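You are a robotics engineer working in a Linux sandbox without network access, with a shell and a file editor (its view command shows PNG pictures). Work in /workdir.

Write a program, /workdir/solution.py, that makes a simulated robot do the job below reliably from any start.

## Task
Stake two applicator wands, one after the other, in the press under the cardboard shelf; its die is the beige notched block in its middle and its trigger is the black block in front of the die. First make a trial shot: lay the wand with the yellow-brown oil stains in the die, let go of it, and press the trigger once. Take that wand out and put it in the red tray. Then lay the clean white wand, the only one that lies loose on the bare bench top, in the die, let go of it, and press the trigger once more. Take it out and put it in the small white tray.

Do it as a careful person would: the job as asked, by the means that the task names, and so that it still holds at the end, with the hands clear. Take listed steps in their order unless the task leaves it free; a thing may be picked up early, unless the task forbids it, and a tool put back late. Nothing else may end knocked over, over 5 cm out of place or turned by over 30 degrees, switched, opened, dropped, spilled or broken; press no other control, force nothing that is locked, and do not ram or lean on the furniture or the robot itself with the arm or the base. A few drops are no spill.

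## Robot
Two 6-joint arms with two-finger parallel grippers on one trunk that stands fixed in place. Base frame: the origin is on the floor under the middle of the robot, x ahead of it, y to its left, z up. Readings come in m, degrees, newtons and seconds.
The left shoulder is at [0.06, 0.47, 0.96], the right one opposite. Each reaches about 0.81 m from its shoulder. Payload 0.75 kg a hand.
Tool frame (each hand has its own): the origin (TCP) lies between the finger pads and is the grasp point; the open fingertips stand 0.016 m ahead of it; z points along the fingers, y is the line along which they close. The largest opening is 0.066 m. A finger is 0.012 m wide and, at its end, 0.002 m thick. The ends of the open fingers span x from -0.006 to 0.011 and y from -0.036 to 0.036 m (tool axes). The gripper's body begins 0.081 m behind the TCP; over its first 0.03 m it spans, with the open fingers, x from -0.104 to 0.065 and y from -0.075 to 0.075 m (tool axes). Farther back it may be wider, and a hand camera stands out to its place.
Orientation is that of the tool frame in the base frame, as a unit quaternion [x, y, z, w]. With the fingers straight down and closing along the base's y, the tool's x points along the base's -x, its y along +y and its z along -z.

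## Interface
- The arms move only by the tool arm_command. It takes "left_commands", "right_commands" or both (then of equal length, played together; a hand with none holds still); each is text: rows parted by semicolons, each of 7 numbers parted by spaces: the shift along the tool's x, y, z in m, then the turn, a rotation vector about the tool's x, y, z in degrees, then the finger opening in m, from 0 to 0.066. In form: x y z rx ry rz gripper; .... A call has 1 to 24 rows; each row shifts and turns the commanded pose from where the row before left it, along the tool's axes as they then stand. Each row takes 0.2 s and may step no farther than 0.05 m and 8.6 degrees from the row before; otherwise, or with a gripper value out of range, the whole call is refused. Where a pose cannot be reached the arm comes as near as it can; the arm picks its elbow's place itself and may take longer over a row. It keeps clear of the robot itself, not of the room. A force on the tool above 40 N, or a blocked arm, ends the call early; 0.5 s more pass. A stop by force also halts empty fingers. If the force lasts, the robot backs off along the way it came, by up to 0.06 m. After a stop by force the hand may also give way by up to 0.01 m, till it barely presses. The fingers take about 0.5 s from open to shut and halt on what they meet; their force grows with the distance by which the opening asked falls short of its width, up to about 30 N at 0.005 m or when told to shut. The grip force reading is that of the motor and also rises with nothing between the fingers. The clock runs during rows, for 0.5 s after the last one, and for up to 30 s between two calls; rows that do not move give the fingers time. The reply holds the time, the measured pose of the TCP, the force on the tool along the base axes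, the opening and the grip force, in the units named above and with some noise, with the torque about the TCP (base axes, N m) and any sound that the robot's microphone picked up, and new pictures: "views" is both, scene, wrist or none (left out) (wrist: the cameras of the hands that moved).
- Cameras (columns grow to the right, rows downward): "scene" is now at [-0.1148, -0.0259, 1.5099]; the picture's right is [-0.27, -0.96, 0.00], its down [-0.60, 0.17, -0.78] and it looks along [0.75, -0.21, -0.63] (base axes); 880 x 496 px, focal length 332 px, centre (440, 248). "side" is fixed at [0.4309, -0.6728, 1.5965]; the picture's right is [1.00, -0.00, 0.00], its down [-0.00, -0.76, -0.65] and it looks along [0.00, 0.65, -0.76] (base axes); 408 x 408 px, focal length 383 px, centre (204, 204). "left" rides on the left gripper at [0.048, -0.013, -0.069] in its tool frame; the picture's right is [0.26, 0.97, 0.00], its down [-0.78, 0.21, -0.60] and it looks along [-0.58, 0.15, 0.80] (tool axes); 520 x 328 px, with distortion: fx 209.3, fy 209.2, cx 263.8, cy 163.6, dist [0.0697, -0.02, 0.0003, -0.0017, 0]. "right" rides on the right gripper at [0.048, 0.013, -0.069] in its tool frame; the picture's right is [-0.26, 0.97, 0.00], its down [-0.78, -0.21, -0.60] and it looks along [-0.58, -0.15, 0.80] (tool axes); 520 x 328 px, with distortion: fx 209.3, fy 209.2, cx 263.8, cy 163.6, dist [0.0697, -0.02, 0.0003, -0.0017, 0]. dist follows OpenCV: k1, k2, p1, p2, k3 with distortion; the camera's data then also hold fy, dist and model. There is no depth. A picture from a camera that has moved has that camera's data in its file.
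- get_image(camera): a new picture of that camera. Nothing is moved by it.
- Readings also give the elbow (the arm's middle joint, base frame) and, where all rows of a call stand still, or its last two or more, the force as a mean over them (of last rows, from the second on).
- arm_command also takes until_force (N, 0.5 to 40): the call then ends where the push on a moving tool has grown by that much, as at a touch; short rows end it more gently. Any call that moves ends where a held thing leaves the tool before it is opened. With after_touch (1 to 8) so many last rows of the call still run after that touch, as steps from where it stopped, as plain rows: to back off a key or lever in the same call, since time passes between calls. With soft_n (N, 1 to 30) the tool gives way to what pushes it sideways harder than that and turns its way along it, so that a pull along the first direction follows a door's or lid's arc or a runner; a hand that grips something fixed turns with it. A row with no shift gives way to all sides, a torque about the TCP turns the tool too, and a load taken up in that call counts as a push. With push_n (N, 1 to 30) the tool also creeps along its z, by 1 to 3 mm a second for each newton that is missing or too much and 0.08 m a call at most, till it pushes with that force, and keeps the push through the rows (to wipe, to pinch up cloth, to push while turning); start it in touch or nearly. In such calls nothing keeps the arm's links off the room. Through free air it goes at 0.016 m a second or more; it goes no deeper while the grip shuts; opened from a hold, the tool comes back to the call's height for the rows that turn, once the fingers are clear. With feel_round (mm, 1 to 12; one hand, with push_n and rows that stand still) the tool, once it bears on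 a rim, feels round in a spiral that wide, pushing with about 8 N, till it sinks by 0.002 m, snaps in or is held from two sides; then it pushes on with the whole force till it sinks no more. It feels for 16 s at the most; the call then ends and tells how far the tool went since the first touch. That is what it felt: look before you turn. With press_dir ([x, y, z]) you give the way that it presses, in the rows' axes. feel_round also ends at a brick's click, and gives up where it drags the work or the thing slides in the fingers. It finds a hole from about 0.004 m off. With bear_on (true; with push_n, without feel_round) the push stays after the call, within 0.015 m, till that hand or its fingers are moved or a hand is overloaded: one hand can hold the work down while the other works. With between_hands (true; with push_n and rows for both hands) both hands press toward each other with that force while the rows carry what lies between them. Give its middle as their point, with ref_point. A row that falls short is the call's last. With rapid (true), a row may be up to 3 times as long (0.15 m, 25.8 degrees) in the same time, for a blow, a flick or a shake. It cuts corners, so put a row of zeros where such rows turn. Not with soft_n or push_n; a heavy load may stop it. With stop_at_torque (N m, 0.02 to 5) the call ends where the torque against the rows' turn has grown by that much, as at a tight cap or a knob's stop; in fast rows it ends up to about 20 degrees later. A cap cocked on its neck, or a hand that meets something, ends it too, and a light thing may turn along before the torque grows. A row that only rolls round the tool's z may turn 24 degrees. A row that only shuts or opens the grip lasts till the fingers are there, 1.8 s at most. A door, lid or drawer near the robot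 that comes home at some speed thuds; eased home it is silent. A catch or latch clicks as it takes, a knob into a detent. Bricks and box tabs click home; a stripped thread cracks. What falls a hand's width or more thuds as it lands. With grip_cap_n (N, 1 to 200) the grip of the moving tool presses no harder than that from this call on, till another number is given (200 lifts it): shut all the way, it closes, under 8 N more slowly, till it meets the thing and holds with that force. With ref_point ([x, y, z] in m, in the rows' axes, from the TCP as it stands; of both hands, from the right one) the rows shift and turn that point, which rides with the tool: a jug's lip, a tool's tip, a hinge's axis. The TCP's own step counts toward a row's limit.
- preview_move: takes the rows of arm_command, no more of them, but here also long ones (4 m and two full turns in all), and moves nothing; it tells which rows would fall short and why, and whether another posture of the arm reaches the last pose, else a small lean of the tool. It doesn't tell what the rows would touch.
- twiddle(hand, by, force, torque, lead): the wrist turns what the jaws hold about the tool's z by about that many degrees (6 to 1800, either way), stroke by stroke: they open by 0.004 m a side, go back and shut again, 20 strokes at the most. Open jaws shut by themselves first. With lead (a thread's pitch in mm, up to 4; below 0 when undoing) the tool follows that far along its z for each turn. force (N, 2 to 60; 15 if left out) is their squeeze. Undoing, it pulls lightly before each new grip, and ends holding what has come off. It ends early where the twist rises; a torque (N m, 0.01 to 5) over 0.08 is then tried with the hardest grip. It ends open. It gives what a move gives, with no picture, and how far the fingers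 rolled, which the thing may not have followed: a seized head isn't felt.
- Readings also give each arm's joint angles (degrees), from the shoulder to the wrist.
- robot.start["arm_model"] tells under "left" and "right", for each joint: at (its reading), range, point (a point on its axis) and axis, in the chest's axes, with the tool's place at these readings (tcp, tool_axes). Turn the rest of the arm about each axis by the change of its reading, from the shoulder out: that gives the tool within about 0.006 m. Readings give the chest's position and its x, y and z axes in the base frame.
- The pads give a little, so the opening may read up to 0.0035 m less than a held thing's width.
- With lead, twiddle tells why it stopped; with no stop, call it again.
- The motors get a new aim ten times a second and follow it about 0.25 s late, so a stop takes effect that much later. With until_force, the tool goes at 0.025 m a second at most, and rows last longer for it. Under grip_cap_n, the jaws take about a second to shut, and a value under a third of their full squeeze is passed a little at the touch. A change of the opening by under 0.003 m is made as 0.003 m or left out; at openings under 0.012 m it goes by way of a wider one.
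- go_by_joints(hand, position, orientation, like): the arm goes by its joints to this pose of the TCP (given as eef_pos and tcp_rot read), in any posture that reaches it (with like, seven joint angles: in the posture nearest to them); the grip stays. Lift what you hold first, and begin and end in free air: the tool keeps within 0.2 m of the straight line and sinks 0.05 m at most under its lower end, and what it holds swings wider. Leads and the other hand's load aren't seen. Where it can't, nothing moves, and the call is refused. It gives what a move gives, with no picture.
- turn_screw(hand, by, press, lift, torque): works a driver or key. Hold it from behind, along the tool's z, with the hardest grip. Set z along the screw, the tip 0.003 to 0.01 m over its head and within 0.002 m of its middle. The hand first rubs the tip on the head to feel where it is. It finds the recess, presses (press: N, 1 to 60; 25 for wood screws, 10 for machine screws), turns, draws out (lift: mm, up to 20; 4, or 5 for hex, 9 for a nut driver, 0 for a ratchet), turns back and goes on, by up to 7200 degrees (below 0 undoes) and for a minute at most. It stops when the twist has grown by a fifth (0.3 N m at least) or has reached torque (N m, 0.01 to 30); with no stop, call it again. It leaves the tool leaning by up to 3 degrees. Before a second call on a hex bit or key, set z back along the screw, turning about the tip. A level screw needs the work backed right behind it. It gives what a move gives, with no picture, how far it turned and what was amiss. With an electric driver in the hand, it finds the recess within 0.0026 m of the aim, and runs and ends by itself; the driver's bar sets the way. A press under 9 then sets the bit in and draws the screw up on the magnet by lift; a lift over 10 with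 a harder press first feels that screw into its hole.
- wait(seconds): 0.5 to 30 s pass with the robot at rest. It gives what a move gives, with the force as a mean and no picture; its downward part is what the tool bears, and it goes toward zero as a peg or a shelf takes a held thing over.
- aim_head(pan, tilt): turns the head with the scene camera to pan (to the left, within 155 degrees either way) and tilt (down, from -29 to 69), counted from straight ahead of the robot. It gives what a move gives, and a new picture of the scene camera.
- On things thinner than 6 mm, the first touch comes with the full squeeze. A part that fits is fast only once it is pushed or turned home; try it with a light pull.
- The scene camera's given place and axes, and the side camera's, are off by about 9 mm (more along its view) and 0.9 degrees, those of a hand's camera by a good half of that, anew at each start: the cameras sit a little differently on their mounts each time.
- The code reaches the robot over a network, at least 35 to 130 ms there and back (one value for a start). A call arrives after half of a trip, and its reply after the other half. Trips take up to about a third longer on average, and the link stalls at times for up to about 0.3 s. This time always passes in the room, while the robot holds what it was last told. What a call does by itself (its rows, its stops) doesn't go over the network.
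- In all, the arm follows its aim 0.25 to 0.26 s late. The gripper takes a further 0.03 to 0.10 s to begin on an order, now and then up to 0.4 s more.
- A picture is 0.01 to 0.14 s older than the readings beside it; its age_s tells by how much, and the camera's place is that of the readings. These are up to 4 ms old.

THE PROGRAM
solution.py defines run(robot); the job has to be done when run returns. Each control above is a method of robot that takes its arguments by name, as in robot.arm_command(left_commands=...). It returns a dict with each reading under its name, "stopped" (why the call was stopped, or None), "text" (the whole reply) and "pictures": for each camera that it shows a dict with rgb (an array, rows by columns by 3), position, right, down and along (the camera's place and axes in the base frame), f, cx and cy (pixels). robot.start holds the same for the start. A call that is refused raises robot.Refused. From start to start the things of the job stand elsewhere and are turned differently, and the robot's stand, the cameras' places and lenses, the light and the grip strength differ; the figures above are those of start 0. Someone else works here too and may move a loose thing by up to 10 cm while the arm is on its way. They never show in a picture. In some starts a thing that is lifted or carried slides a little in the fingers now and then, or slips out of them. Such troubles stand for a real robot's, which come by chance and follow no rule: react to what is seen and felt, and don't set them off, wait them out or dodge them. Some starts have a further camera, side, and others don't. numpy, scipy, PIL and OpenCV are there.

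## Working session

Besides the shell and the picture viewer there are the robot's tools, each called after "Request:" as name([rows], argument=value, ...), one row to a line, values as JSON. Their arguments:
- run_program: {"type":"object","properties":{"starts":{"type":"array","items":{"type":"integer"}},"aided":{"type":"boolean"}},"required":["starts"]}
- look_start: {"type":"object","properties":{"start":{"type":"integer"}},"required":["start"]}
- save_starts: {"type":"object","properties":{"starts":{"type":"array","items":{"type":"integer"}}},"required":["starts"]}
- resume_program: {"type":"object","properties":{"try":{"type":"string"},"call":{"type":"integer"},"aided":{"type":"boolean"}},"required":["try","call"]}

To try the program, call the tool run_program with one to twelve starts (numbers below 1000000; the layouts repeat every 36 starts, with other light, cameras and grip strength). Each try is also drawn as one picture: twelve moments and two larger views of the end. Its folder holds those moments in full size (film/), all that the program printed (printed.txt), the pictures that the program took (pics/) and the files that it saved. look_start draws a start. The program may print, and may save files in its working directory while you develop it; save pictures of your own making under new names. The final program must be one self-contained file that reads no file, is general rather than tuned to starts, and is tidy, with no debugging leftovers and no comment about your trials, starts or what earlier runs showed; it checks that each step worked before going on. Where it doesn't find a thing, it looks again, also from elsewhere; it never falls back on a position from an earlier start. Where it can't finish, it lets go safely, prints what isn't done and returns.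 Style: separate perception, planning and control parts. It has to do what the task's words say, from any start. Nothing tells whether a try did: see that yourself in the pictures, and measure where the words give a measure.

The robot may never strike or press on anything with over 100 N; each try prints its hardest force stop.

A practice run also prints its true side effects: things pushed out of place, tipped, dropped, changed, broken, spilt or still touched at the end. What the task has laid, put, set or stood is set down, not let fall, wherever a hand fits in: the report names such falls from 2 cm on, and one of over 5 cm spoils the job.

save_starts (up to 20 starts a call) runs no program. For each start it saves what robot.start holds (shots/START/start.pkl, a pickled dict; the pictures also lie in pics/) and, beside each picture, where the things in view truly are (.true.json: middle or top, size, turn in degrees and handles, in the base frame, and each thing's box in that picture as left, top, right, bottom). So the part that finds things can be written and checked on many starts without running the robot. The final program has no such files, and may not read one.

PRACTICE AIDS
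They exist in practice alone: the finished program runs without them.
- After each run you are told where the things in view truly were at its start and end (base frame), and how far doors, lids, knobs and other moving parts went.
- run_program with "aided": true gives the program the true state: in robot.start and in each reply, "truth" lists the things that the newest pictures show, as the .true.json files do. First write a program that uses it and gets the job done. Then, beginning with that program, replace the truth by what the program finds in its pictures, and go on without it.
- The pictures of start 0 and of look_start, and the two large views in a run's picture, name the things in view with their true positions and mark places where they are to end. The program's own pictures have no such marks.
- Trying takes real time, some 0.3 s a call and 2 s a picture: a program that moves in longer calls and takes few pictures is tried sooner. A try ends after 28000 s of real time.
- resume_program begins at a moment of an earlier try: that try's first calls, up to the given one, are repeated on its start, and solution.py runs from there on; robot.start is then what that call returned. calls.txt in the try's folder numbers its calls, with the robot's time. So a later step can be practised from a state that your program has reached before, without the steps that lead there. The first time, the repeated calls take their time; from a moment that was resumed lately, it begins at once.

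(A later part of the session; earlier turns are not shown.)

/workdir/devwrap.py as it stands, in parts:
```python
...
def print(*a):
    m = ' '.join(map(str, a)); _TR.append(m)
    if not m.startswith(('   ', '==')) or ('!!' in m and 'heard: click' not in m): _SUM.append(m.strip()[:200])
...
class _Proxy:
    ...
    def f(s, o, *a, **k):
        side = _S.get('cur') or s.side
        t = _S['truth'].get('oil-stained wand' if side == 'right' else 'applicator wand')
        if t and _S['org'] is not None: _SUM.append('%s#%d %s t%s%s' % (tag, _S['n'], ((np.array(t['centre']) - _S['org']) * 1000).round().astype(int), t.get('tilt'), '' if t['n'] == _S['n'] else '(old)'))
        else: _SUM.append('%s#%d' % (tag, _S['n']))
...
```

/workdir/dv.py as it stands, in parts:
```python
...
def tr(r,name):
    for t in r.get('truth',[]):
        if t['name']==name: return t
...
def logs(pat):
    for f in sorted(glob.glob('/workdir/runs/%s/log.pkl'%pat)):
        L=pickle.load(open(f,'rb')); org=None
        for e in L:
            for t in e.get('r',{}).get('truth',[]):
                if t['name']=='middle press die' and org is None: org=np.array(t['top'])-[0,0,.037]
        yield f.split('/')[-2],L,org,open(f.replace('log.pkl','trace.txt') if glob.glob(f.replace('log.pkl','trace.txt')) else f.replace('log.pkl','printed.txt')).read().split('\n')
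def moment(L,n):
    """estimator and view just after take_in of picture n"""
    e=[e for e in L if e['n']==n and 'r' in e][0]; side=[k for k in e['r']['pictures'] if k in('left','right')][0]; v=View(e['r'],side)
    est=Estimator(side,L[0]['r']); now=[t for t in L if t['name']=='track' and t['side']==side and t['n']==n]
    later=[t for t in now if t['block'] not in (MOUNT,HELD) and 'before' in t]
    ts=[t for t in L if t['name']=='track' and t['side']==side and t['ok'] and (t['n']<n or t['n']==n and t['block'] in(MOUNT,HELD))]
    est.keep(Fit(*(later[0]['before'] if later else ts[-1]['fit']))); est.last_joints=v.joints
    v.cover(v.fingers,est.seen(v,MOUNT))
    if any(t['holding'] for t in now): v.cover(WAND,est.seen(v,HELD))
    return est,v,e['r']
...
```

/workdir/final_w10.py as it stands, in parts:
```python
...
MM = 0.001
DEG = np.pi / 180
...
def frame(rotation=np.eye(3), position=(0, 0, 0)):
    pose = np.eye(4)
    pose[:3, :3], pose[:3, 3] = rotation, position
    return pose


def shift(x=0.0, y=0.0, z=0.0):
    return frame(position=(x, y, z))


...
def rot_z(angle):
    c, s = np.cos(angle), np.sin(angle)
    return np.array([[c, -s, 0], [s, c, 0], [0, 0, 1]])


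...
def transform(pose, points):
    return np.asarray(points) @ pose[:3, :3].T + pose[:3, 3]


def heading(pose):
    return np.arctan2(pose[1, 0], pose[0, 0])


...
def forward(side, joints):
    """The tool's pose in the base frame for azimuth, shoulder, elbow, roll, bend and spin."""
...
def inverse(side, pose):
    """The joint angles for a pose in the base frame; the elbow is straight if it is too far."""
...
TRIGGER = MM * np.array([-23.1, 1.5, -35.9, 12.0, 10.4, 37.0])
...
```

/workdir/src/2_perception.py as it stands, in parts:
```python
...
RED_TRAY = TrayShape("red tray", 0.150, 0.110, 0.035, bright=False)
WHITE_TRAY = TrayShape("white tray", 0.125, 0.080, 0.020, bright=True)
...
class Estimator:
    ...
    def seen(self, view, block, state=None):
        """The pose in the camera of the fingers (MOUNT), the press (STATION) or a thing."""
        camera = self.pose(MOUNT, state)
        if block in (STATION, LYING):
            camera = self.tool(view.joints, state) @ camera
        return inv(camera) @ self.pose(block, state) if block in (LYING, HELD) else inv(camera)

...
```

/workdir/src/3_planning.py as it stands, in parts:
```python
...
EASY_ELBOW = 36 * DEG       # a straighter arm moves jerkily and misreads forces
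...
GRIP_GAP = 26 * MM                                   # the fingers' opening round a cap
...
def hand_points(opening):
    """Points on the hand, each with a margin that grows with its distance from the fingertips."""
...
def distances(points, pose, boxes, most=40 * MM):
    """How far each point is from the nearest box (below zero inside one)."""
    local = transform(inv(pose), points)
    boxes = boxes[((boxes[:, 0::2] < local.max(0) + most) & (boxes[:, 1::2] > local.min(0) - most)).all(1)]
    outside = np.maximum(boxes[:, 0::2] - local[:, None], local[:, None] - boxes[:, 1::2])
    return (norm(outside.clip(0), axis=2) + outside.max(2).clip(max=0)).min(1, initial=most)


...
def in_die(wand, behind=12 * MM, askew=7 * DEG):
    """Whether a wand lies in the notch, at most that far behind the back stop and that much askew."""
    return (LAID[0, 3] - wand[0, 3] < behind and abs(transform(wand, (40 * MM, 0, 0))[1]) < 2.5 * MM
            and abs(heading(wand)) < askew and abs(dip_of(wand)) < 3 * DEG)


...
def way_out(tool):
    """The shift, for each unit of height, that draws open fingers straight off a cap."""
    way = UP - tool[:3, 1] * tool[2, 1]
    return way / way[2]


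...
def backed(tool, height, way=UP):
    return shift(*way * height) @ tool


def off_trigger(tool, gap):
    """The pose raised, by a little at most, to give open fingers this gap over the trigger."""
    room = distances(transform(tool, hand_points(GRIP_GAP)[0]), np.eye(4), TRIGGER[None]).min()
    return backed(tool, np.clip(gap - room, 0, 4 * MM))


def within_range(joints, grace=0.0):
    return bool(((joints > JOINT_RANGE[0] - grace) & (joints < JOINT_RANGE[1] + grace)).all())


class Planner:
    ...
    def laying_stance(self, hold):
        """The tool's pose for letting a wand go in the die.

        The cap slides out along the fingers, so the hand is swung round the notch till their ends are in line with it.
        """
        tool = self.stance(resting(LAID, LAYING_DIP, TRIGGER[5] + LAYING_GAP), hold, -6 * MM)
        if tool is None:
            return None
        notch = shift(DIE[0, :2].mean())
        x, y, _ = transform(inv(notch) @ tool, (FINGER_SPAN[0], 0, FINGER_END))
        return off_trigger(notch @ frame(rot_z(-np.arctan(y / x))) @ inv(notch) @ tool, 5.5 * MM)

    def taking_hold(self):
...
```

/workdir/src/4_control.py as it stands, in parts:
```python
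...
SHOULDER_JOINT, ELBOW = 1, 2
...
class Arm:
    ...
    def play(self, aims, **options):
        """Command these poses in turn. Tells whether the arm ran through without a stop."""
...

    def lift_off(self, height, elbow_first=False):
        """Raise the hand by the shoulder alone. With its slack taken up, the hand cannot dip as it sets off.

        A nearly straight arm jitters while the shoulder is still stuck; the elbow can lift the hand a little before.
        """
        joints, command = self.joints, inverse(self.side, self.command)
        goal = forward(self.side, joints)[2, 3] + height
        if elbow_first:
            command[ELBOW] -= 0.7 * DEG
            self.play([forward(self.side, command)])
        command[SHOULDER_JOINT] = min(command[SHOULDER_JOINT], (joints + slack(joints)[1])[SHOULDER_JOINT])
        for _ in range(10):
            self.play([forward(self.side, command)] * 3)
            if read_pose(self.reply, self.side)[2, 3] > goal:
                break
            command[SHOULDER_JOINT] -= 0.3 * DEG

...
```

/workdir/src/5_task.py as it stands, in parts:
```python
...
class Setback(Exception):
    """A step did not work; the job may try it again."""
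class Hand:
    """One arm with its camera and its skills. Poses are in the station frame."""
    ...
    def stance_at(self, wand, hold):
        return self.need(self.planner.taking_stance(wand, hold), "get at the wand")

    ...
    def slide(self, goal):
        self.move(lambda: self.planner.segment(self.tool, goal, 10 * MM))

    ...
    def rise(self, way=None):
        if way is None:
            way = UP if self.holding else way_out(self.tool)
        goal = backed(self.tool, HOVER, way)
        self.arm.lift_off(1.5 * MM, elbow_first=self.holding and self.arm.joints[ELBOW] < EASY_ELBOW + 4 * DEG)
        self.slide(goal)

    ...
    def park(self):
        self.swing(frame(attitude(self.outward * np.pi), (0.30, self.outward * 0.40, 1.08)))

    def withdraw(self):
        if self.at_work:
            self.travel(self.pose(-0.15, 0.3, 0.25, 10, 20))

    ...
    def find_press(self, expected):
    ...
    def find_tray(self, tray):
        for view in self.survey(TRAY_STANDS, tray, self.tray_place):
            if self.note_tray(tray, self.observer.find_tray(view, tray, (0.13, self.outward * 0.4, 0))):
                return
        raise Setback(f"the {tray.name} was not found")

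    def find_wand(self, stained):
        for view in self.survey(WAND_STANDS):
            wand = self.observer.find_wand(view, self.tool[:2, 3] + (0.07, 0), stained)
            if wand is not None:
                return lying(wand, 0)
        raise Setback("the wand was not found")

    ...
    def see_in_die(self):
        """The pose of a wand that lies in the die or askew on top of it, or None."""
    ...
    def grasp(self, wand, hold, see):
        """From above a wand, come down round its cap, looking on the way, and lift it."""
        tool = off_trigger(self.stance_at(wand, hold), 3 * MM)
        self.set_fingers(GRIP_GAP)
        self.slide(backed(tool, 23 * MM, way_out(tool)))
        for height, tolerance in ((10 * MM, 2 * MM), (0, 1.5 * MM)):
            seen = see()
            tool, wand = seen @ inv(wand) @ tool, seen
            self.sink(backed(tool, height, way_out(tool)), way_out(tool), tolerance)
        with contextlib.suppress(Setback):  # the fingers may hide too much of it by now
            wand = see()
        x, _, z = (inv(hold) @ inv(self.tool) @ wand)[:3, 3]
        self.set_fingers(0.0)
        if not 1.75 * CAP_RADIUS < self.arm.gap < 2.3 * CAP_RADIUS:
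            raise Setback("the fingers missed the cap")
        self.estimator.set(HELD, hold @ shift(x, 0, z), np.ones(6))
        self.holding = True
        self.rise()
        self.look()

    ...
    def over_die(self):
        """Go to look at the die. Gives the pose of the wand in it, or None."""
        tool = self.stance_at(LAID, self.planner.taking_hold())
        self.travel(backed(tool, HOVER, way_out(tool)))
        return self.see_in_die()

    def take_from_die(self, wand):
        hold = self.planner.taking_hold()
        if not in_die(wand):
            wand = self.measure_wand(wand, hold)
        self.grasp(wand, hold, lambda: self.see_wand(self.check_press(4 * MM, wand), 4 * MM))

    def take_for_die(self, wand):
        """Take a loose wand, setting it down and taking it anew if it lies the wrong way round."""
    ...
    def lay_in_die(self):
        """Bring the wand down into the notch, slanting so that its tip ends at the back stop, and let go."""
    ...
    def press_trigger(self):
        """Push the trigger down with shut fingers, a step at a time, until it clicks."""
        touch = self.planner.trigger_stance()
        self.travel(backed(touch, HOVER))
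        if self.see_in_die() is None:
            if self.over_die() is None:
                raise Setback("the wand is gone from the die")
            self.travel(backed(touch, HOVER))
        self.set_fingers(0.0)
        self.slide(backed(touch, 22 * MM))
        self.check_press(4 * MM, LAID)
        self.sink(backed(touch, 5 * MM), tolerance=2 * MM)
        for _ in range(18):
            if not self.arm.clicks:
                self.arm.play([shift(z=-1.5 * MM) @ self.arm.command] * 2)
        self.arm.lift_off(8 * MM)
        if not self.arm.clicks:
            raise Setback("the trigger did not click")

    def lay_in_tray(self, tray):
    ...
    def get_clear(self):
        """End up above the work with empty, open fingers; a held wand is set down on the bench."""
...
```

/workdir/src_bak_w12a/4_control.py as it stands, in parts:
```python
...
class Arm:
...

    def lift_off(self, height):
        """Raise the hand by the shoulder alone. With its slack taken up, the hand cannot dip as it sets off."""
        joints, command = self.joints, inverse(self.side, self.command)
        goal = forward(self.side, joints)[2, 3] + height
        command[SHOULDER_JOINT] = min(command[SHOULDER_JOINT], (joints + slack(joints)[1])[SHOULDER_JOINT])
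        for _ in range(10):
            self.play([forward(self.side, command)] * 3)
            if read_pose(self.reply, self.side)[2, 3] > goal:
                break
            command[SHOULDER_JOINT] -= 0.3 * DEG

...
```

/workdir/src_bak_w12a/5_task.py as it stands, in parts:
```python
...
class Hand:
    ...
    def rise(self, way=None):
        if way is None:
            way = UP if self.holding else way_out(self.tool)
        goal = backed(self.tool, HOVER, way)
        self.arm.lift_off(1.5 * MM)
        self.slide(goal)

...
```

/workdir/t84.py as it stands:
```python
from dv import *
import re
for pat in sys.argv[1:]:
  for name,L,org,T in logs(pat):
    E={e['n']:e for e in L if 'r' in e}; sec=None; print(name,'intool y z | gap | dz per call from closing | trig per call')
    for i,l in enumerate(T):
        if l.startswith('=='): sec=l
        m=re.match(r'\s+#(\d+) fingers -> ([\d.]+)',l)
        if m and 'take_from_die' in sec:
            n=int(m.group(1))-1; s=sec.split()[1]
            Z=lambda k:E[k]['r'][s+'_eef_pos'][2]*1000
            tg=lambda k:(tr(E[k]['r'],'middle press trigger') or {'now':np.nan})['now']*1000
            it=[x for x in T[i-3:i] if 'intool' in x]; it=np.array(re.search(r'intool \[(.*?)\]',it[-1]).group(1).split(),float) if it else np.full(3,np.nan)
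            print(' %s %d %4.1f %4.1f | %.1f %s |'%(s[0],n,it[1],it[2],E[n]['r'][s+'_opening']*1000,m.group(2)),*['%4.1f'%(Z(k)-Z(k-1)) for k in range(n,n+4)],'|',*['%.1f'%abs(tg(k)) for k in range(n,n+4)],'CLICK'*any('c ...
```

```bash
cd /workdir && python - <<'E'
p='src/4_control.py'; s=open(p).read()
old=s[s.index("    def lift_off"):s.index("        command[SHOULDER_JOINT] = min(")]
new='''    def lift_off(self, height):
        """Raise the hand by the shoulder alone. With its slack taken up, the hand cannot dip as it sets off."""
        joints, command = self.joints, inverse(self.side, self.command)
        goal = forward(self.side, joints)[2, 3] + height
'''
s=s.replace(old,new); open(p,'w').write(s)
p='src/5_task.py'; s=open(p).read()
s=s.replace("        self.arm.lift_off(1.5 * MM, elbow_first=self.holding and self.arm.joints[ELBOW] < EASY_ELBOW + 4 * DEG)\n","        self.arm.lift_off(1.5 * MM)\n")
s=s.replace("""        tool = off_trigger(self.stance_at(wand, hold), 3 * MM)
""","""        tool = self.stance_at(wand, hold)
        tool = backed(tool, off_trigger(tool, 3 * MM, 3.4 * MM), way_out(tool))
""")
old=s[s.index("        for _ in range(18):"):s.index("        if not self.arm.clicks:\n            raise Setback(\"the trigger did not click\")")]
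new='''        for stroke in MM * np.array([16, 5, 5]):
            if not self.arm.clicks:
                self.arm.play([shift(z=-stroke * share) @ self.arm.command for share in (0.5, 1)])
        self.slide(backed(touch, 22 * MM))
'''
s=s.replace(old,new).replace("Push the trigger down with shut fingers, a step at a time, until it clicks.","Push the trigger down with shut fingers, briskly so that it cannot flutter, until it clicks.")
open(p,'w').write(s)
p='src/3_planning.py'; s=open(p).read()
old=s[s.index("def off_trigger"):s.index("def within_range")]
new='''def off_trigger(tool, gap, most):
    """By how much, at the most by this, open fingers must be raised to have this gap over the trigger."""
    room = distances(transform(tool, hand_points(GRIP_GAP)[0]), np.eye(4), TRIGGER[None]).min()
    return np.clip(gap - room, 0, most)


'''
s=s.replace(old,new)
s=s.replace("""        return off_trigger(notch @ frame(rot_z(-np.arctan(y / x))) @ inv(notch) @ tool, 5.5 * MM)
""","""        tool = notch @ frame(rot_z(-np.arctan(y / x))) @ inv(notch) @ tool
        return backed(tool, off_trigger(tool, 5.5 * MM, 4 * MM))
""")
open(p,'w').write(s)
E
cat > exp38.py <<'E'

# ---- experiment: brisk shots (right), then takes from the die (left) ----
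def _run(robot):
    right,left=Hand(robot,'right'),Hand(robot,'left'); left.park(); right.park(); msg=[]
    for hand,stained,tray,N in ((right,True,RED_TRAY,2),(left,False,WHITE_TRAY,11)):
      _S['cur']=hand.side; hand.find_press(shift(0.51,0,0.75)); hand.find_tray(tray); wand=None; res=[]; fails=0
      while len(res)<N and fails<3:
        try:
            if wand is None: hand.take_for_die(hand.find_wand(stained))
            else: hand.take_from_die(wand)
            hand.lay_in_die(); wand=hand.see_in_die()
            res.append('lost' if wand is None else '%.1f/%.1f%s'%(heading(wand)/DEG,wand[1,3]/MM,'' if in_die(wand,2.3*MM) else '!'))
            if hand is right:
                for k in range(3): hand.arm.clicks=0; hand.press_trigger(); hand.get_clear()
                wand=hand.over_die(); res[-1]+='>%.1f'%(heading(wand)/DEG)
        except Setback as s:
            fails+=1; print('   setback',s); res.append('S'); N+=1
            try: hand.get_clear(); wand=hand.over_die()
            except Setback: break
      msg.append('%s: %s clicks %d'%(hand.side,' '.join(res),hand.arm.clicks))
      if hand is right: hand.take_from_die(wand); hand.lay_in_tray(tray)
      hand.withdraw()
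    _SUM.clear(); _SUM.extend(msg)
E
./mk.sh dev exp38.py; python - <<'E'
import re
s=open('/workdir/t84.py').read()
s=s.replace("'CLICK'*any(","'| yaw',*[(tr(E[k]['r'],'applicator wand' if s=='left' else 'oil-stained wand') or {'yaw':0})['yaw']%180-90 for k in (n-1,n+1,n+2)],'CLICK'*any(")
s+='''
    secs=[(l.split()[2],int(l.split('#')[1])) for l in T if l.startswith('==')]
    for (a,n0),(b,n1) in zip(secs,secs[1:]):
        if a=='press_trigger':
            v=[(tr(E[k]['r'],'middle press trigger') or {'now':np.nan})['now']*1000 for k in range(n0,n1+1)]; c=['click' in E[k]['r']['text'] for k in range(n0,n1+1)]
            w=lambda k:(lambda t:t and '%s y%.0f t%s'%(((np.array(t['centre'])-org)*1000).round().astype(int),t['yaw']%180-90,t['tilt']))(tr(E[k]['r'],'oil-stained wand') if n0<350 else tr(E[k]['r'],'applicator wand'))
            print('  press',n0,' '.join('%.1f%s(Fz%.0f)'%(x,'C'*cc,E[k]['r']['right_contact_force'][2]) for k,x,cc in zip(range(n0,n1+1),v,c) if x>.15 or cc),'|',w(n0+3),'->',w(n1))
'''
open('/workdir/t84.py','w').write(s)
E
```

```text
1695 solution.py
```

Request:
run_program(starts=[60025,60043], aided=true)

```text
start 60025: the program ran to its end; ended at 1101 s after 716 calls; force stops 0; side effects: none; picture: runs/050_start60025/film.png
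truly, at the start (base frame, m): oil-stained wand middle [0.515, -0.397, 0.759], turned 0.0 degrees; middle press die top [0.535, -0.093, 0.787], turned -90.0 degrees; middle press trigger middle [0.524, -0.105, 0.785], slid to -0.0 (shut 0.0, open 0.003); reject tray middle [0.627, -0.394, 0.767], turned -1.0 degrees; applicator wand middle [0.545, 0.216, 0.759], turned -71.0 degrees; weighing tray middle [0.65, 0.285, 0.76], turned 0.0 degrees; staking pin middle [0.561, -0.172, 0.796], slid to -0.0 (shut 0.0, open 0.006); flocked tip middle [0.511, 0.205, 0.759], turned -71.0 degrees; masking tape roll middle [0.654, 0.158, 0.803], turned -20.0 degrees; square bottle cap middle [0.535, 0.327, 0.763], turned -42.0 degrees; wide tape roll middle [0.653, 0.156, 0.772], turned -70.0 degrees; wand stem middle [0.746, 0.069, 0.905], turned 128.0 degrees; wand stem middle [0.746, -0.048, 0.905], turned 146.0 degrees; wand stem middle [0.758, 0.019, 0.905], turned 118.0 degrees; wand stem middle [0.744, 0.045, 0.905], turned -72.0 degrees; wand stem middle [0.771, -0.049, 0.905], turned 178.0 degrees
truly, at the end (base frame, m): oil-stained wand middle [0.618, -0.402, 0.762], turned -108.0 degrees; middle press die top [0.535, -0.093, 0.787], turned -90.0 degrees; middle press trigger middle [0.524, -0.105, 0.785], slid to -0.0 (shut 0.0, open 0.003); reject tray middle [0.627, -0.394, 0.767], turned -1.0 degrees; applicator wand middle [0.536, -0.093, 0.796], turned 89.0 degrees; weighing tray middle [0.65, 0.285, 0.76], turned 0.0 degrees; square bottle cap middle [0.535, 0.327, 0.763], turned -42.0 degrees; masking tape roll middle [0.654, 0.158, 0.803], turned -20.0 degrees; staking pin middle [0.561, -0.172, 0.796], slid to -0.0 (shut 0.0, open 0.006); wide tape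 roll middle [0.653, 0.156, 0.772], turned -70.0 degrees; staking pin middle [0.561, -0.039, 0.796], slid to -0.0 (shut 0.0, open 0.006); wand stem middle [0.746, 0.069, 0.905], turned 128.0 degrees; fan head middle [0.592, 0.522, 0.878], turned to -0.0 degrees (shut 0.0, open 45.0); fan rotor middle [0.592, 0.528, 0.88], turned to 0.0 degrees (shut 0.0, open 360.0); flocked tip middle [0.571, -0.093, 0.796], turned 89.0 degrees; wand stem middle [0.744, 0.045, 0.905], turned -72.0 degrees
truly, parts that move: middle press trigger slides from 0 (shut) to 3 (open) mm: -0 at the start, -0 to 3 on the way, -0 at the end; staking pin slides from 0 (shut) to 6 (open) mm: -0 at the start, -0 to 5 on the way, -0 at the end; fan head turns from 0 (shut) to 45 (open) degrees: -0 at the start, -0 to -0 on the way, -0 at the end; fan rotor turns from 0 (shut) to 360 (open) degrees: 0 at the start, 0 to 0 on the way, 0 at the end; middle press air lever turns from 90 (shut) to 0 (open) degrees: 0 at the start, 0 to 0 on the way, 0 at the end; fan switch slides from 0 (shut) to 12 (open) mm: 0 at the start, 0 to 0 on the way, 0 at the end
right: -1.4/1.1>-0.4 0.6/1.3>0.5 clicks 1 | left: 0.5/-2.7 0.5/-2.0 0.9/-1.0 -0.2/-1.0 4.4/-4.2 0.3/-1.1 -0.8/-1.0 -1.4/-0.2 0.4/-0.7 0.2/-1.6 -1.2/0.0 clicks 0 | calls 716 cpu 120

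start 60043: the program ran to its end; ended at 1086 s after 724 calls; force stops 0; side effects: stained wand/cap came off; picture: runs/050_start60043/film.png
truly, at the start (base frame, m): oil-stained wand middle [0.515, -0.397, 0.759], turned 0.0 degrees; middle press die top [0.535, -0.093, 0.787], turned -90.0 degrees; middle press trigger middle [0.524, -0.105, 0.785], slid to -0.0 (shut 0.0, open 0.003); reject tray middle [0.644, -0.401, 0.767], turned 146.0 degrees; applicator wand middle [0.545, 0.216, 0.759], turned -71.0 degrees; weighing tray middle [0.65, 0.285, 0.76], turned 0.0 degrees; staking pin middle [0.561, -0.172, 0.796], slid to -0.0 (shut 0.0, open 0.006); flocked tip middle [0.511, 0.205, 0.759], turned -71.0 degrees; masking tape roll middle [0.654, 0.158, 0.803], turned -20.0 degrees; square bottle cap middle [0.535, 0.327, 0.763], turned -42.0 degrees; wide tape roll middle [0.653, 0.156, 0.772], turned -70.0 degrees; wand stem middle [0.746, 0.069, 0.905], turned 128.0 degrees; wand stem middle [0.746, -0.048, 0.905], turned 146.0 degrees; wand stem middle [0.758, 0.019, 0.905], turned 118.0 degrees; wand stem middle [0.744, 0.045, 0.905], turned -72.0 degrees
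truly, at the end (base frame, m): oil-stained wand middle [0.666, -0.415, 0.763], turned -162.0 degrees; middle press die top [0.535, -0.093, 0.787], turned -90.0 degrees; middle press trigger middle [0.524, -0.105, 0.785], slid to -0.0 (shut 0.0, open 0.003); reject tray middle [0.644, -0.401, 0.767], turned 146.0 degrees; applicator wand middle [0.536, -0.092, 0.796], turned 89.0 degrees; weighing tray middle [0.65, 0.285, 0.76], turned 0.0 degrees; square bottle cap middle [0.535, 0.327, 0.763], turned -42.0 degrees; masking tape roll middle [0.654, 0.158, 0.803], turned -20.0 degrees; staking pin middle [0.561, -0.172, 0.796], slid to -0.0 (shut 0.0, open 0.006); wide tape roll middle [0.653, 0.156, 0.772], turned -70.0 degrees; staking pin middle [0.561, -0.039, 0.796], slid to -0.0 (shut 0.0, open 0.006); wand stem middle [0.746, 0.069, 0.905], turned 128.0 degrees; fan head middle [0.592, 0.522, 0.878], turned to -0.0 degrees (shut 0.0, open 45.0); fan rotor middle [0.592, 0.528, 0.88], turned to 0.0 degrees (shut 0.0, open 360.0); flocked tip middle [0.571, -0.093, 0.796], turned 88.0 degrees; tissue pack middle [0.667, 0.402, 0.767], turned -8.0 degrees
truly, parts that move: middle press trigger slides from 0 (shut) to 3 (open) mm: -0 at the start, -0 to 3 on the way, -0 at the end; staking pin slides from 0 (shut) to 6 (open) mm: -0 at the start, -0 to 6 on the way, -0 at the end; fan head turns from 0 (shut) to 45 (open) degrees: -0 at the start, -0 to -0 on the way, -0 at the end; fan rotor turns from 0 (shut) to 360 (open) degrees: 0 at the start, 0 to 0 on the way, 0 at the end; middle press air lever turns from 90 (shut) to 0 (open) degrees: 0 at the start, 0 to 0 on the way, 0 at the end; fan switch slides from 0 (shut) to 12 (open) mm: 0 at the start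, 0 to 0 on the way, 0 at the end
right: -0.0/0.0>0.1 0.4/1.8>-1.2 clicks 1 | left: 2.8/-2.9 0.7/-0.9 -1.3/-0.1 0.1/-0.4 -0.8/-1.1 0.3/-0.8 -2.3/0.5 4.0/-3.9 -2.0/-0.5 -0.5/-0.1 -2.0/0.6 clicks 0 | calls 724 cpu 123
```

```bash
cd /workdir; python t84.py "050*"
```

```text
050_start60025 intool y z | gap | dz per call from closing | trig per call
 r 148  0.4 11.6 | 17.4 17.4 | -1.0 -0.1  0.4  0.2 | 0.4 0.4 0.0 0.0 | yaw 0.0 -1.0 -2.0 
 r 225  0.4 11.8 | 17.4 17.4 | -0.9 -0.2  0.2  1.4 | 0.0 0.0 0.0 0.0 | yaw 0.0 0.0 0.0 
 l 348  0.1 15.5 | 16.7 16.7 |  1.7 -0.2  1.0  1.1 | 0.0 0.0 0.0 0.0 | yaw 2.0 4.0 4.0 
 l 388  0.8 15.8 | 16.9 16.9 |  1.0 -0.3  3.4 43.7 | 0.0 0.2 0.0 0.0 | yaw 1.0 1.0 1.0 
 l 425 -0.5 15.6 | 17.2 17.2 |  0.4 -0.2  1.8 46.6 | 0.0 0.0 0.0 0.0 | yaw 1.0 2.0 2.0 
 l 459  0.7 15.8 | 17.2 17.2 |  0.0  0.3  3.9 43.3 | 0.3 0.0 0.0 0.0 | yaw 0.0 0.0 0.0 
 l 496 -0.4 14.9 | 17.4 17.4 |  0.3 -0.2  1.9 46.0 | 0.0 0.0 0.0 0.0 | yaw 5.0 6.0 6.0 
 l 531  0.4 15.3 | 17.2 17.2 |  0.5 -0.2  1.7 47.1 | 0.0 0.0 0.0 0.0 | yaw 1.0 3.0 3.0 
 l 570 -1.3 16.7 | 16.5 16.5 |  0.3  0.0  3.1 46.0 | 0.0 0.0 0.0 0.0 | yaw 0.0 3.0 5.0 
 l 608 -0.0 15.4 | 17.2 17.2 | -0.2 -0.1  1.0  0.1 | 0.0 0.0 0.0 0.0 | yaw -1.0 0.0 0.0 
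 l 646 -1.0 15.5 | 16.9 16.9 |  0.7  0.0  0.1  1.0 | 0.0 0.0 0.0 0.0 | yaw 1.0 3.0 3.0 
 l 687 -0.3 16.0 | 16.9 16.9 |  1.2 -0.3 -0.2  0.4 | 0.0 0.0 0.2 0.0 | yaw 0.0 3.0 3.0 
  press 97 3.0C(Fz12) 1.6(Fz-8) | [ 1  0 46] y-1 t90 -> [ 1  0 45] y-8 t87
  press 109 3.0C(Fz12) | [ 1  0 46] y0 t90 -> [ 1  0 46] y0 t90
  press 121 3.0C(Fz13) 1.5(Fz-9) | [ 1  0 46] y0 t90 -> [ 1  0 45] y-7 t87
  press 174 3.0C(Fz14) 1.7(Fz-9) | [ 1  1 46] y0 t90 -> [ 1  0 45] y8 t87
  press 187 3.0C(Fz11) 1.5(Fz-10) | [ 1  0 46] y0 t90 -> [ 0  0 45] y7 t87
  press 199 3.0C(Fz11) 1.7(Fz-8) | [ 0  0 46] y0 t90 -> [ 0  0 45] y8 t87
050_start60043 intool y z | gap | dz per call from closing | trig per call
 r 144 -0.8 11.9 | 17.4 17.4 | -1.8  0.3  0.3  1.9 | 0.0 0.0 0.0 0.0 | yaw 0.0 -1.0 -1.0 
 r 221 -0.3 12.5 | 17.4 17.4 | -1.2 -0.1  0.4  1.0 | 0.0 0.2 0.0 0.0 | yaw -2.0 -3.0 -3.0 
 l 351 -0.3 15.9 | 17.4 17.4 |  0.0 -0.7  1.1  2.9 | 0.0 0.0 0.0 0.0 | yaw 3.0 3.0 3.0 
 l 389  0.6 16.4 | 17.0 17.0 |  0.5 -0.2  6.3 43.2 | 0.0 0.0 0.0 0.0 | yaw 1.0 3.0 0.0 
 l 429 -0.2 16.0 | 16.6 16.6 | -0.1  0.1  0.3  4.2 | 0.0 0.0 0.0 0.0 | yaw 1.0 0.0 0.0 
 l 468 -0.1 16.1 | 17.0 17.0 |  0.1  0.0  4.0 44.3 | 0.0 0.0 0.0 0.0 | yaw 1.0 0.0 -1.0 
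 l 504 -0.5 16.3 | 17.0 17.0 |  0.0  0.5  1.7 44.6 | 0.5 0.0 0.0 0.0 | yaw 0.0 3.0 1.0 
 l 547  0.7 16.2 | 17.0 17.0 | -0.6  0.2  6.8 42.0 | 0.0 0.0 0.0 0.0 | yaw 1.0 0.0 0.0 
 l 587 -0.6 15.1 | 17.4 17.4 |  0.1  0.1  2.1 44.3 | 0.1 0.1 0.0 0.0 | yaw -2.0 0.0 -1.0 
 l 622 -1.0 15.8 | 17.0 17.0 | -0.5 -0.2  9.4 36.1 | 0.0 0.0 0.0 0.0 | yaw 5.0 4.0 4.0 
 l 662  0.5 15.2 | 17.0 17.0 |  0.3 -0.9  2.0 46.5 | 0.0 0.9 0.0 0.0 | yaw -1.0 -1.0 -1.0 
 l 698 -0.0 15.7 | 17.0 17.0 | -0.2 -0.4  3.5 42.5 | 0.0 0.0 0.0 0.0 | yaw 0.0 0.0 0.0 
  press 94 3.0C(Fz12) | [ 1  0 46] y0 t90 -> [ 1 -1 46] y2 t90
  press 106 3.0C(Fz14) 1.2(Fz-9) | [ 1 -1 46] y2 t90 -> [ 0 -1 45] y-5 t88
  press 118 3.0C(Fz12) | [ 0  0 46] y0 t90 -> [ 0  0 46] y0 t90
  press 171 3.0C(Fz11) | [ 0  1 46] y-2 t90 -> [-1  1 46] y-1 t90
  press 183 3.0C(Fz12) | [-1  1 46] y-1 t90 -> [-2  1 46] y-2 t90
  press 195 3.0C(Fz9) | [-2  1 46] y-2 t90 -> [-2  1 46] y-2 t90
```

```bash
cd /workdir && grep -l "came off" runs/*/*.txt | head; ls runs/050_start60043; python - <<'E'
from dv import *
for name,L,org,T in logs('050*60043'):
    E={e['n']:e for e in L if 'r' in e}; last=None
    for k in sorted(E):
        if k>270: break
        r=E[k]['r']; w=tr(r,'oil-stained wand'); t=tr(r,'middle press trigger'); p=tr(r,'staking pin'); f=tr(r,'flocked tip')
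        others=[x['name'] for x in r.get('truth',[]) if 'cap' in x['name'] and 'bottle' not in x['name']]
        if w and org is not None:
            s=(tuple(((np.array(w['centre'])-org)*1000).round()),tuple(w['size']),w['yaw'],w['tilt'],t and round(t['now']*1000,1),p and round(p['now']*1000,1),f and tuple(((np.array(f['centre'])-org)*1000).round()),others)
            if s!=last and (k>165 or 100<k<125): print(k,*[np.array(x) if isinstance(x,tuple) else x for x in s],[l for l in r['text'].splitlines() if 'heard' in l])
            last=s
E
```

```text
calls.txt
film
film.png
log.pkl
pics
printed.txt
solution.py
trace.txt
103 [ 1.  0. 46.] [0.018 0.018 0.054] 18.0 89 3.0 5.0 [36.  0. 46.] [] ['heard: click']
104 [ 1. -1. 46.] [0.018 0.018 0.054] 92.0 90 -0.0 -0.0 [36.  0. 46.] [] []
115 [ 0. -1. 45.] [0.018 0.018 0.054] 85.0 87 3.0 4.9 [35.  0. 47.] [] ['heard: click']
116 [ 0. -1. 45.] [0.018 0.018 0.054] 85.0 88 1.2 4.9 [35.  0. 47.] [] []
117 [ 0.  0. 46.] [0.018 0.018 0.054] 90.0 90 -0.0 -0.0 [35.  0. 46.] [] []
180 [-1.  0. 45.] [0.018 0.018 0.054] 83.0 87 3.0 4.9 None [] ['heard: click']
181 [-1.  1. 46.] [0.018 0.018 0.054] 89.0 90 -0.0 -0.0 None [] []
192 [-3.  1. 44.] [0.018 0.018 0.054] 75.0 86 3.0 6.0 None [] ['heard: click']
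193 [-2.  1. 46.] [0.018 0.018 0.054] 88.0 90 -0.0 -0.0 None [] []
205 [-3.  1. 44.] [0.018 0.018 0.054] 75.0 86 3.0 6.0 None [] ['heard: click']
206 [-2.  1. 46.] [0.018 0.018 0.054] 88.0 90 -0.0 -0.0 None [] []
221 [-2.  2. 46.] [0.018 0.018 0.054] 87.0 90 0.0 -0.0 None [] []
222 [-2.  2. 46.] [0.018 0.018 0.054] 87.0 90 0.2 -0.0 None [] []
223 [-2.  2. 46.] [0.018 0.018 0.054] 87.0 90 -0.0 -0.0 None [] []
224 [-2.  2. 47.] [0.018 0.018 0.054] 86.0 90 -0.0 -0.0 None [] []
225 [-2.  2. 49.] [0.018 0.018 0.054] 87.0 90 -0.0 -0.0 None [] []
226 [-2.  3. 93.] [0.018 0.018 0.054] 86.0 90 -0.0 -0.0 None [] []
228 [ -57. -395.  195.] [0.018 0.018 0.054] 66.0 87 -0.0 -0.0 [-24. 298.   9.] [] []
229 [ -57. -395.  196.] [0.018 0.018 0.054] 66.0 86 -0.0 None [-24. 298.   9.] [] []
230 [ -58. -380.  122.] [0.018 0.018 0.054] 8.0 133 -0.0 None [-24. 298.   9.] [] []
231 [ -32. -325.   72.] [0.018 0.018 0.054] -94.0 112 -0.0 None [-24. 298.   9.] [] []
232 [ 104. -322.   68.] [0.018 0.018 0.054] -113.0 109 -0.0 None None [] []
234 [ 108. -313.   36.] [0.018 0.018 0.054] -113.0 108 -0.0 None None [] []
235 [ 112. -314.   28.] [0.018 0.018 0.054] -111.0 109 -0.0 None None [] []
236 [ 109. -313.   24.] [0.018 0.018 0.054] -112.0 109 -0.0 None None [] []
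237 [ 131. -322.   13.] [0.018 0.018 0.054] -162.0 90 -0.0 None None [] []
246 [ 131. -322.   13.] [0.018 0.018 0.054] -162.0 90 -0.0 None [-24. 298.   9.] [] []
252 [ 131. -322.   13.] [0.018 0.018 0.054] -162.0 90 -0.0 -0.0 [-24. 298.   9.] [] []
253 [ 131. -322.   13.] [0.018 0.018 0.054] -162.0 90 -0.0 -0.0 None [] []
256 [ 131. -322.   13.] [0.018 0.018 0.054] -162.0 90 -0.0 -0.0 [40. 13. 13.] [] []
257 [ 131. -322.   13.] [0.018 0.018 0.054] -162.0 90 -0.0 None None [] []
258 [ 131. -322.   13.] [0.018 0.018 0.054] -162.0 90 -0.0 None [-24. 298.   9.] [] []
264 [ 131. -322.   13.] [0.018 0.018 0.054] -162.0 90 -0.0 None None [] []
266 [ 131. -322.   13.] [0.018 0.018 0.054] -162.0 90 -0.0 None [-24. 298.   9.] [] []
```

View /workdir/runs/050_start60043/film.png

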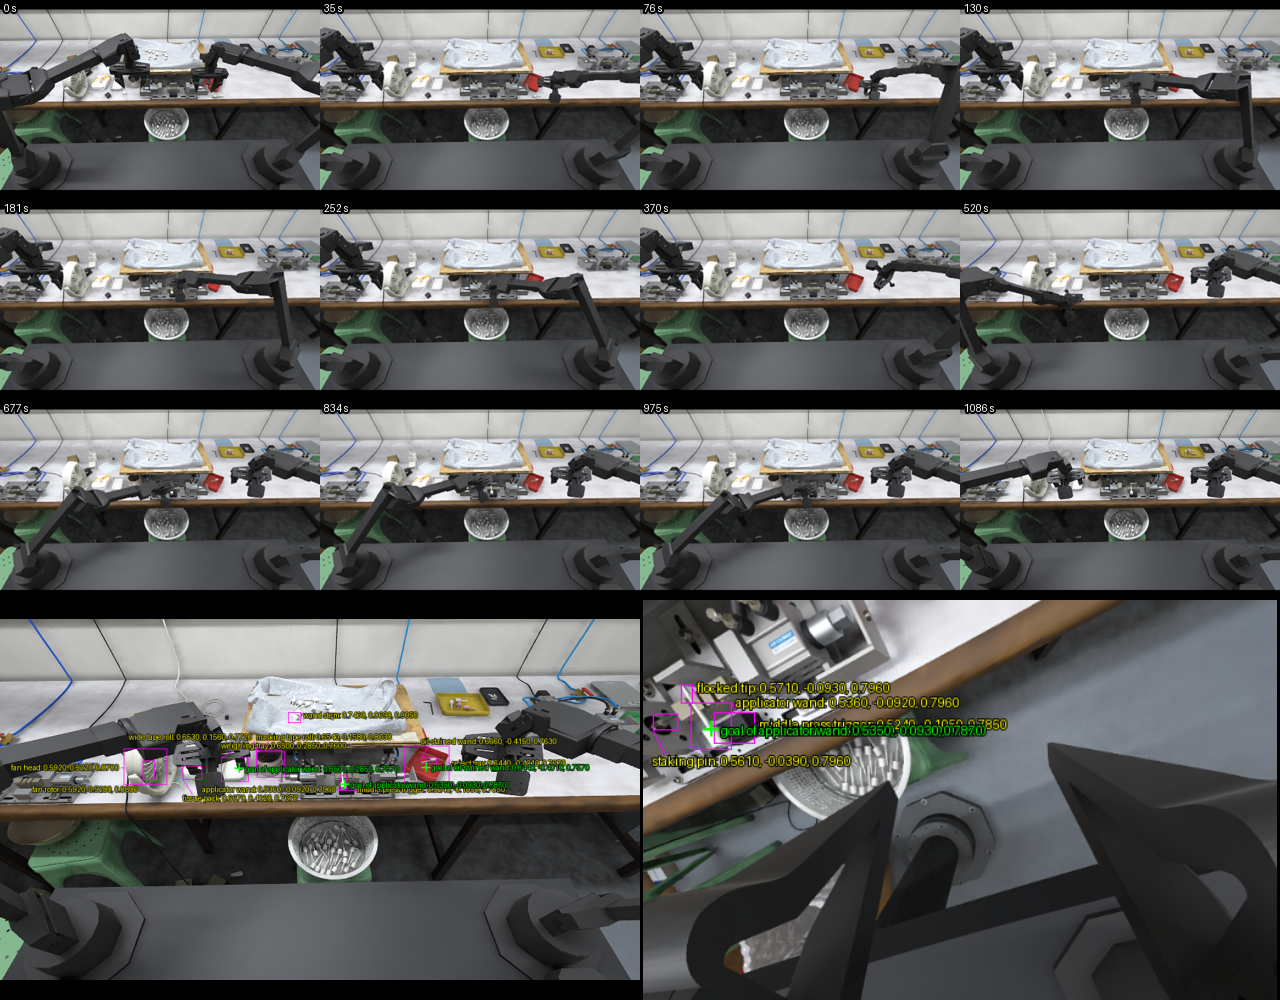

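```bash
cd /workdir && python - <<'E'
from dv import *
for name,L,org,T in logs('050*60043'):
    E={e['n']:e for e in L if 'r' in e}; last=None
    for k in range(116,182):
        r=E[k]['r']; w=tr(r,'oil-stained wand'); t=tr(r,'middle press trigger'); p=tr(r,'staking pin')
        f=[((np.array(x['centre'])-org)*1000).round() for x in r.get('truth',[]) if x['name']=='flocked tip']
        s=str((w and ((np.array(w['centre'])-org)*1000).round(),w and w['yaw'],w and w['tilt'],t and round(t['now']*1000,1),p and round(p['now']*1000,1),f)).replace('array','')
        if s!=last: print(k,s,list(r['pictures']))
        last=s
    i=[i for i,l in enumerate(T) if 'take_from_die' in l][0]; print(*[l[:150] for l in T[i+12:i+50]],sep='\n')
E
```

```text
116 (([ 0., -1., 45.]), 85.0, 88, 1.2, 4.9, [([35.,  0., 47.])]) []
117 (([ 0.,  0., 46.]), 90.0, 90, -0.0, -0.0, [([35.,  0., 46.])]) []
127 (([ 0., -1., 47.]), 97.0, 93, 3.0, 4.4, [([40., 12., 13.])]) []
128 (([ 0.,  0., 46.]), 90.0, 90, -0.0, -0.0, [([40., 13., 13.])]) []
132 (([ 0.,  0., 46.]), 90.0, 90, -0.0, -0.0, []) ['right']
144 (([ 0., -1., 46.]), 89.0, 90, -0.0, -0.0, []) []
145 (([ 1., -1., 46.]), 89.0, 90, -0.0, -0.0, []) []
146 (([ 0.,  0., 46.]), 89.0, 90, -0.0, -0.0, []) []
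147 (([ 0.,  0., 48.]), 89.0, 90, -0.0, -0.0, []) []
148 (([ 1., -1., 92.]), 89.0, 90, -0.0, -0.0, []) []
149 (([ 2., -1., 93.]), 88.0, 90, -0.0, -0.0, []) ['right']
150 (([-10.,   2.,  99.]), 105.0, 95, -0.0, -0.0, []) []
152 (([-4., -2., 75.]), 103.0, 95, -0.0, -0.0, []) []
153 (([-3., -1., 75.]), 103.0, 95, -0.0, -0.0, []) ['right']
154 (([-2.,  0., 67.]), 103.0, 95, -0.0, -0.0, []) []
155 (([-1.,  0., 64.]), 103.0, 95, -0.0, -0.0, []) []
156 (([ 0.,  1., 65.]), 102.0, 95, -0.0, -0.0, []) ['right']
157 (([ 0.,  0., 55.]), 104.0, 95, -0.0, -0.0, []) []
158 (([ 2.,  0., 54.]), 104.0, 95, -0.0, -0.0, []) []
159 (([ 3.,  0., 54.]), 104.0, 95, -0.0, -0.0, []) ['right']
160 (([ 2.,  0., 54.]), 104.0, 95, -0.0, -0.0, []) []
161 (([ 1.,  0., 53.]), 106.0, 95, -0.0, -0.0, []) []
162 (([ 0.,  1., 46.]), 88.0, 90, -0.0, -0.0, []) []
180 (([-1.,  0., 45.]), 83.0, 87, 3.0, 4.9, []) []
181 (([-1.,  1., 46.]), 89.0, 90, -0.0, -0.0, []) []
   #142 sink(2) ([-24.2   0.1  55. ] y-0 p35 r0) err [ 0.5 -0.6 -0.2] rot 0.4 e67
   #143 press q0.67 tool ([-23.7  -0.5  54.8] y-0 p35 r-0)
   #143 lying q0.57 ([-15.7   0.1  46. ] h-0.1 d0.0) true [ 0  0 46] err [ 0.8  0.1 -0.1] tilt 90 intool [ 1.5 -0.8 11.9]
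   #145 fingers -> 17.4 force 9.7
   #147 lift_off(2) got [-0.4  1.2  2.2] e67
   #148 slide(1) ([-23.6  -0.8  98.3] y-1 p35 r-0) err [0.8 0.2 0.5] rot 0.3 e66
   #149 held q0.72 ([-13.7  -0.7  90.8] h-0.4 d-0.2) true [ 2 -1 93] err [ 0.8  0.2 -2.1] tilt 90 intool [ 2.  -0.  12.1]
== right lay_in_die #149
   #150 travel(1) ([-33.2   0.1 107.4] y-1 p30 r-0) err [-0.2  1.4  0.5] rot 0.2 e64
   #151 held q0.73 ([-25.4   1.7  98.8] h0.7 d5.0) true [-10   2  99] err [ 1.  -0.1 -1.7] tilt 95 intool [ 2.1 -0.1 12.2]
   #151 press q0.68 tool ([-33.5   2.  108.1] y-0 p30 r-0)
   #152 slide(1) ([-27.6   0.2  84.4] y-1 p30 r-0) err [ 0.  -1.4 -0.4] rot 0.2 e64
   #153 held q0.64 ([-18.9  -0.8  74.5] h0.1 d4.8) true [-3 -1 75] err [ 0.6  0.2 -1.9] tilt 95 intool [ 2.2 -0.1 12.3]
   #153 press q0.69 tool ([-26.9  -0.6  84.1] y-1 p30 r-0)
   #154 creep ask [ 1.4  0.9 -8.4] got [ 1.3  1.1 -8.2]
   #155 creep ask [ 0.8 -0.3 -3. ] got [ 1.1  0.6 -3.1]
   #155 sink(2) ([-24.7   0.2  72.4] y-2 p30 r-0) err [0.2 0.9 0.4] rot 0.3 e63
   #156 held q0.67 ([-15.6   1.5  64.2] h-0.1 d4.7) true [ 0  1 65] err [ 0.8  0.4 -2.1] tilt 95 intool [ 2.2 -0.1 12.3]
   #156 press q0.65 tool ([-23.8   1.3  73.8] y-2 p30 r0)
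   #157 creep ask [ 0.8 -1.  -8.2] got [-0.6 -0.6 -9.9]
   #158 creep ask [ 2.1 -0.4 -1.5] got [ 2.5  0.  -1.1]
   #158 sink(2) ([-22.2   0.2  62.4] y-2 p30 r-0) err [0.4 0.4 0.4] rot 0.3 e62
   #159 held q0.67 ([-13.3   0.5  53.3] h-0.5 d5.0) true [ 3  0 54] err [ 0.2  0.4 -2.2] tilt 95 intool [ 2.1 -0.  12.2]
   #159 press q0.66 tool ([-21.2   0.9  63.1] y-1 p30 r-0)
   #160 creepB ask [-0.9 -0.8 -0.7] got [-0.6 -0.1  0.3]
   #161 creep ask [-0.3 -0.7 -1. ] got [-0.8 -0.3 -0.7]
   #161 sink(2) ([-22.1   0.1  62.4] y-1 p30 r-0) err [-0.5  0.4  0.4] rot 0.9 e62
== right release #161
   #167 lift_off(2) got [1.2 0.3 4.2] e62
   #168 slide(1) ([-22.8   1.2 107.7] y-1 p29 r-0) err [ 1.3 -0.4  1.7] rot 0.4 e60
   #171 press q0.70 tool ([-20.7   1.4 113.7] y-1 p30 r-0)
   #171 lying q0.64 ([-16.2   1.8  45.9] h0.4 d-0.0) true [ 0  1 46] err [ 0.3  1.  -0. ] tilt 90 intool [-29.6  -0.8  61.1]
== right press_trigger #171
   #172 travel(1) ([-17.8 -25.   96.2] y-0 p30 r4) err [-1.9  1.6  2.9] rot 0.3 e71
   #173 press q0.66 tool ([-19.  -23.5  98.5] y-0 p30 r4)
   #173 lying q0.66 ([-16.4   2.2  46.1] h-2.6 d-0.0) true [ 0  1 46] err [0.1 0.5 0.1] tilt 90 intool [-25.1 -21.7  48.2]
   #176 slide(1) ([-17.8 -25.   73.2] y-0 p30 r4) err [ 0.1  0.5 -0.2] rot 0.1 e71
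   #177 press q0.66 tool ([-17.7 -24.5  73.1] y-0 p30 r4)
```

```bash
cd /workdir && python - <<'E'
from dv import *
import collections
C=collections.Counter(); X=[]
for pat in ('02[5-9]*','03*','04[0-5]*','049*','050*'):
  for name,L,org,T in logs(pat):
    if org is None: continue
    W={}; off=None; prev=None
    for e in L:
        if 'r' not in e: continue
        r=e['r']; seen={}
        for nme in('oil-stained wand','applicator wand'):
            t=tr(r,nme)
            if t: W[nme]=seen[nme]=np.array(t['centre'])
        if 'click' in r['text'] and prev is not None:
            C[name[:3]]+=1
            d=[w for w in prev.values() if norm(w-org-(0,0,.046))<.01]
            if d: X.append((name[:3],round((d[0]-org)[0]*1000)))
        prev=dict(W)
        for x in r.get('truth',[]):
            if x['name']=='flocked tip' and off is None:
                c=np.array(x['centre'])
                if norm((c-org)[:2])<.15 and (c-org)[2]<.03 and all(abs(norm(c-w)-.035)>.006 for w in W.values()): off=(e['n'],((c-org)*1000).round())
    if off: print(name,'tip apart',off)
print(dict(C)); print(sorted(collections.Counter(x for n,x in X if n not in('050','045')).items()))
E
```

```text
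050_start60043 tip apart (127, array([40., 12., 13.]))
{'025': 8, '026': 17, '028': 8, '029': 12, '030': 8, '031': 16, '036': 10, '040': 54, '041': 2, '042': 1, '043': 2, '044': 2, '045': 7, '050': 12}
[(-1, 5), (0, 25), (1, 80), (2, 30)]
```

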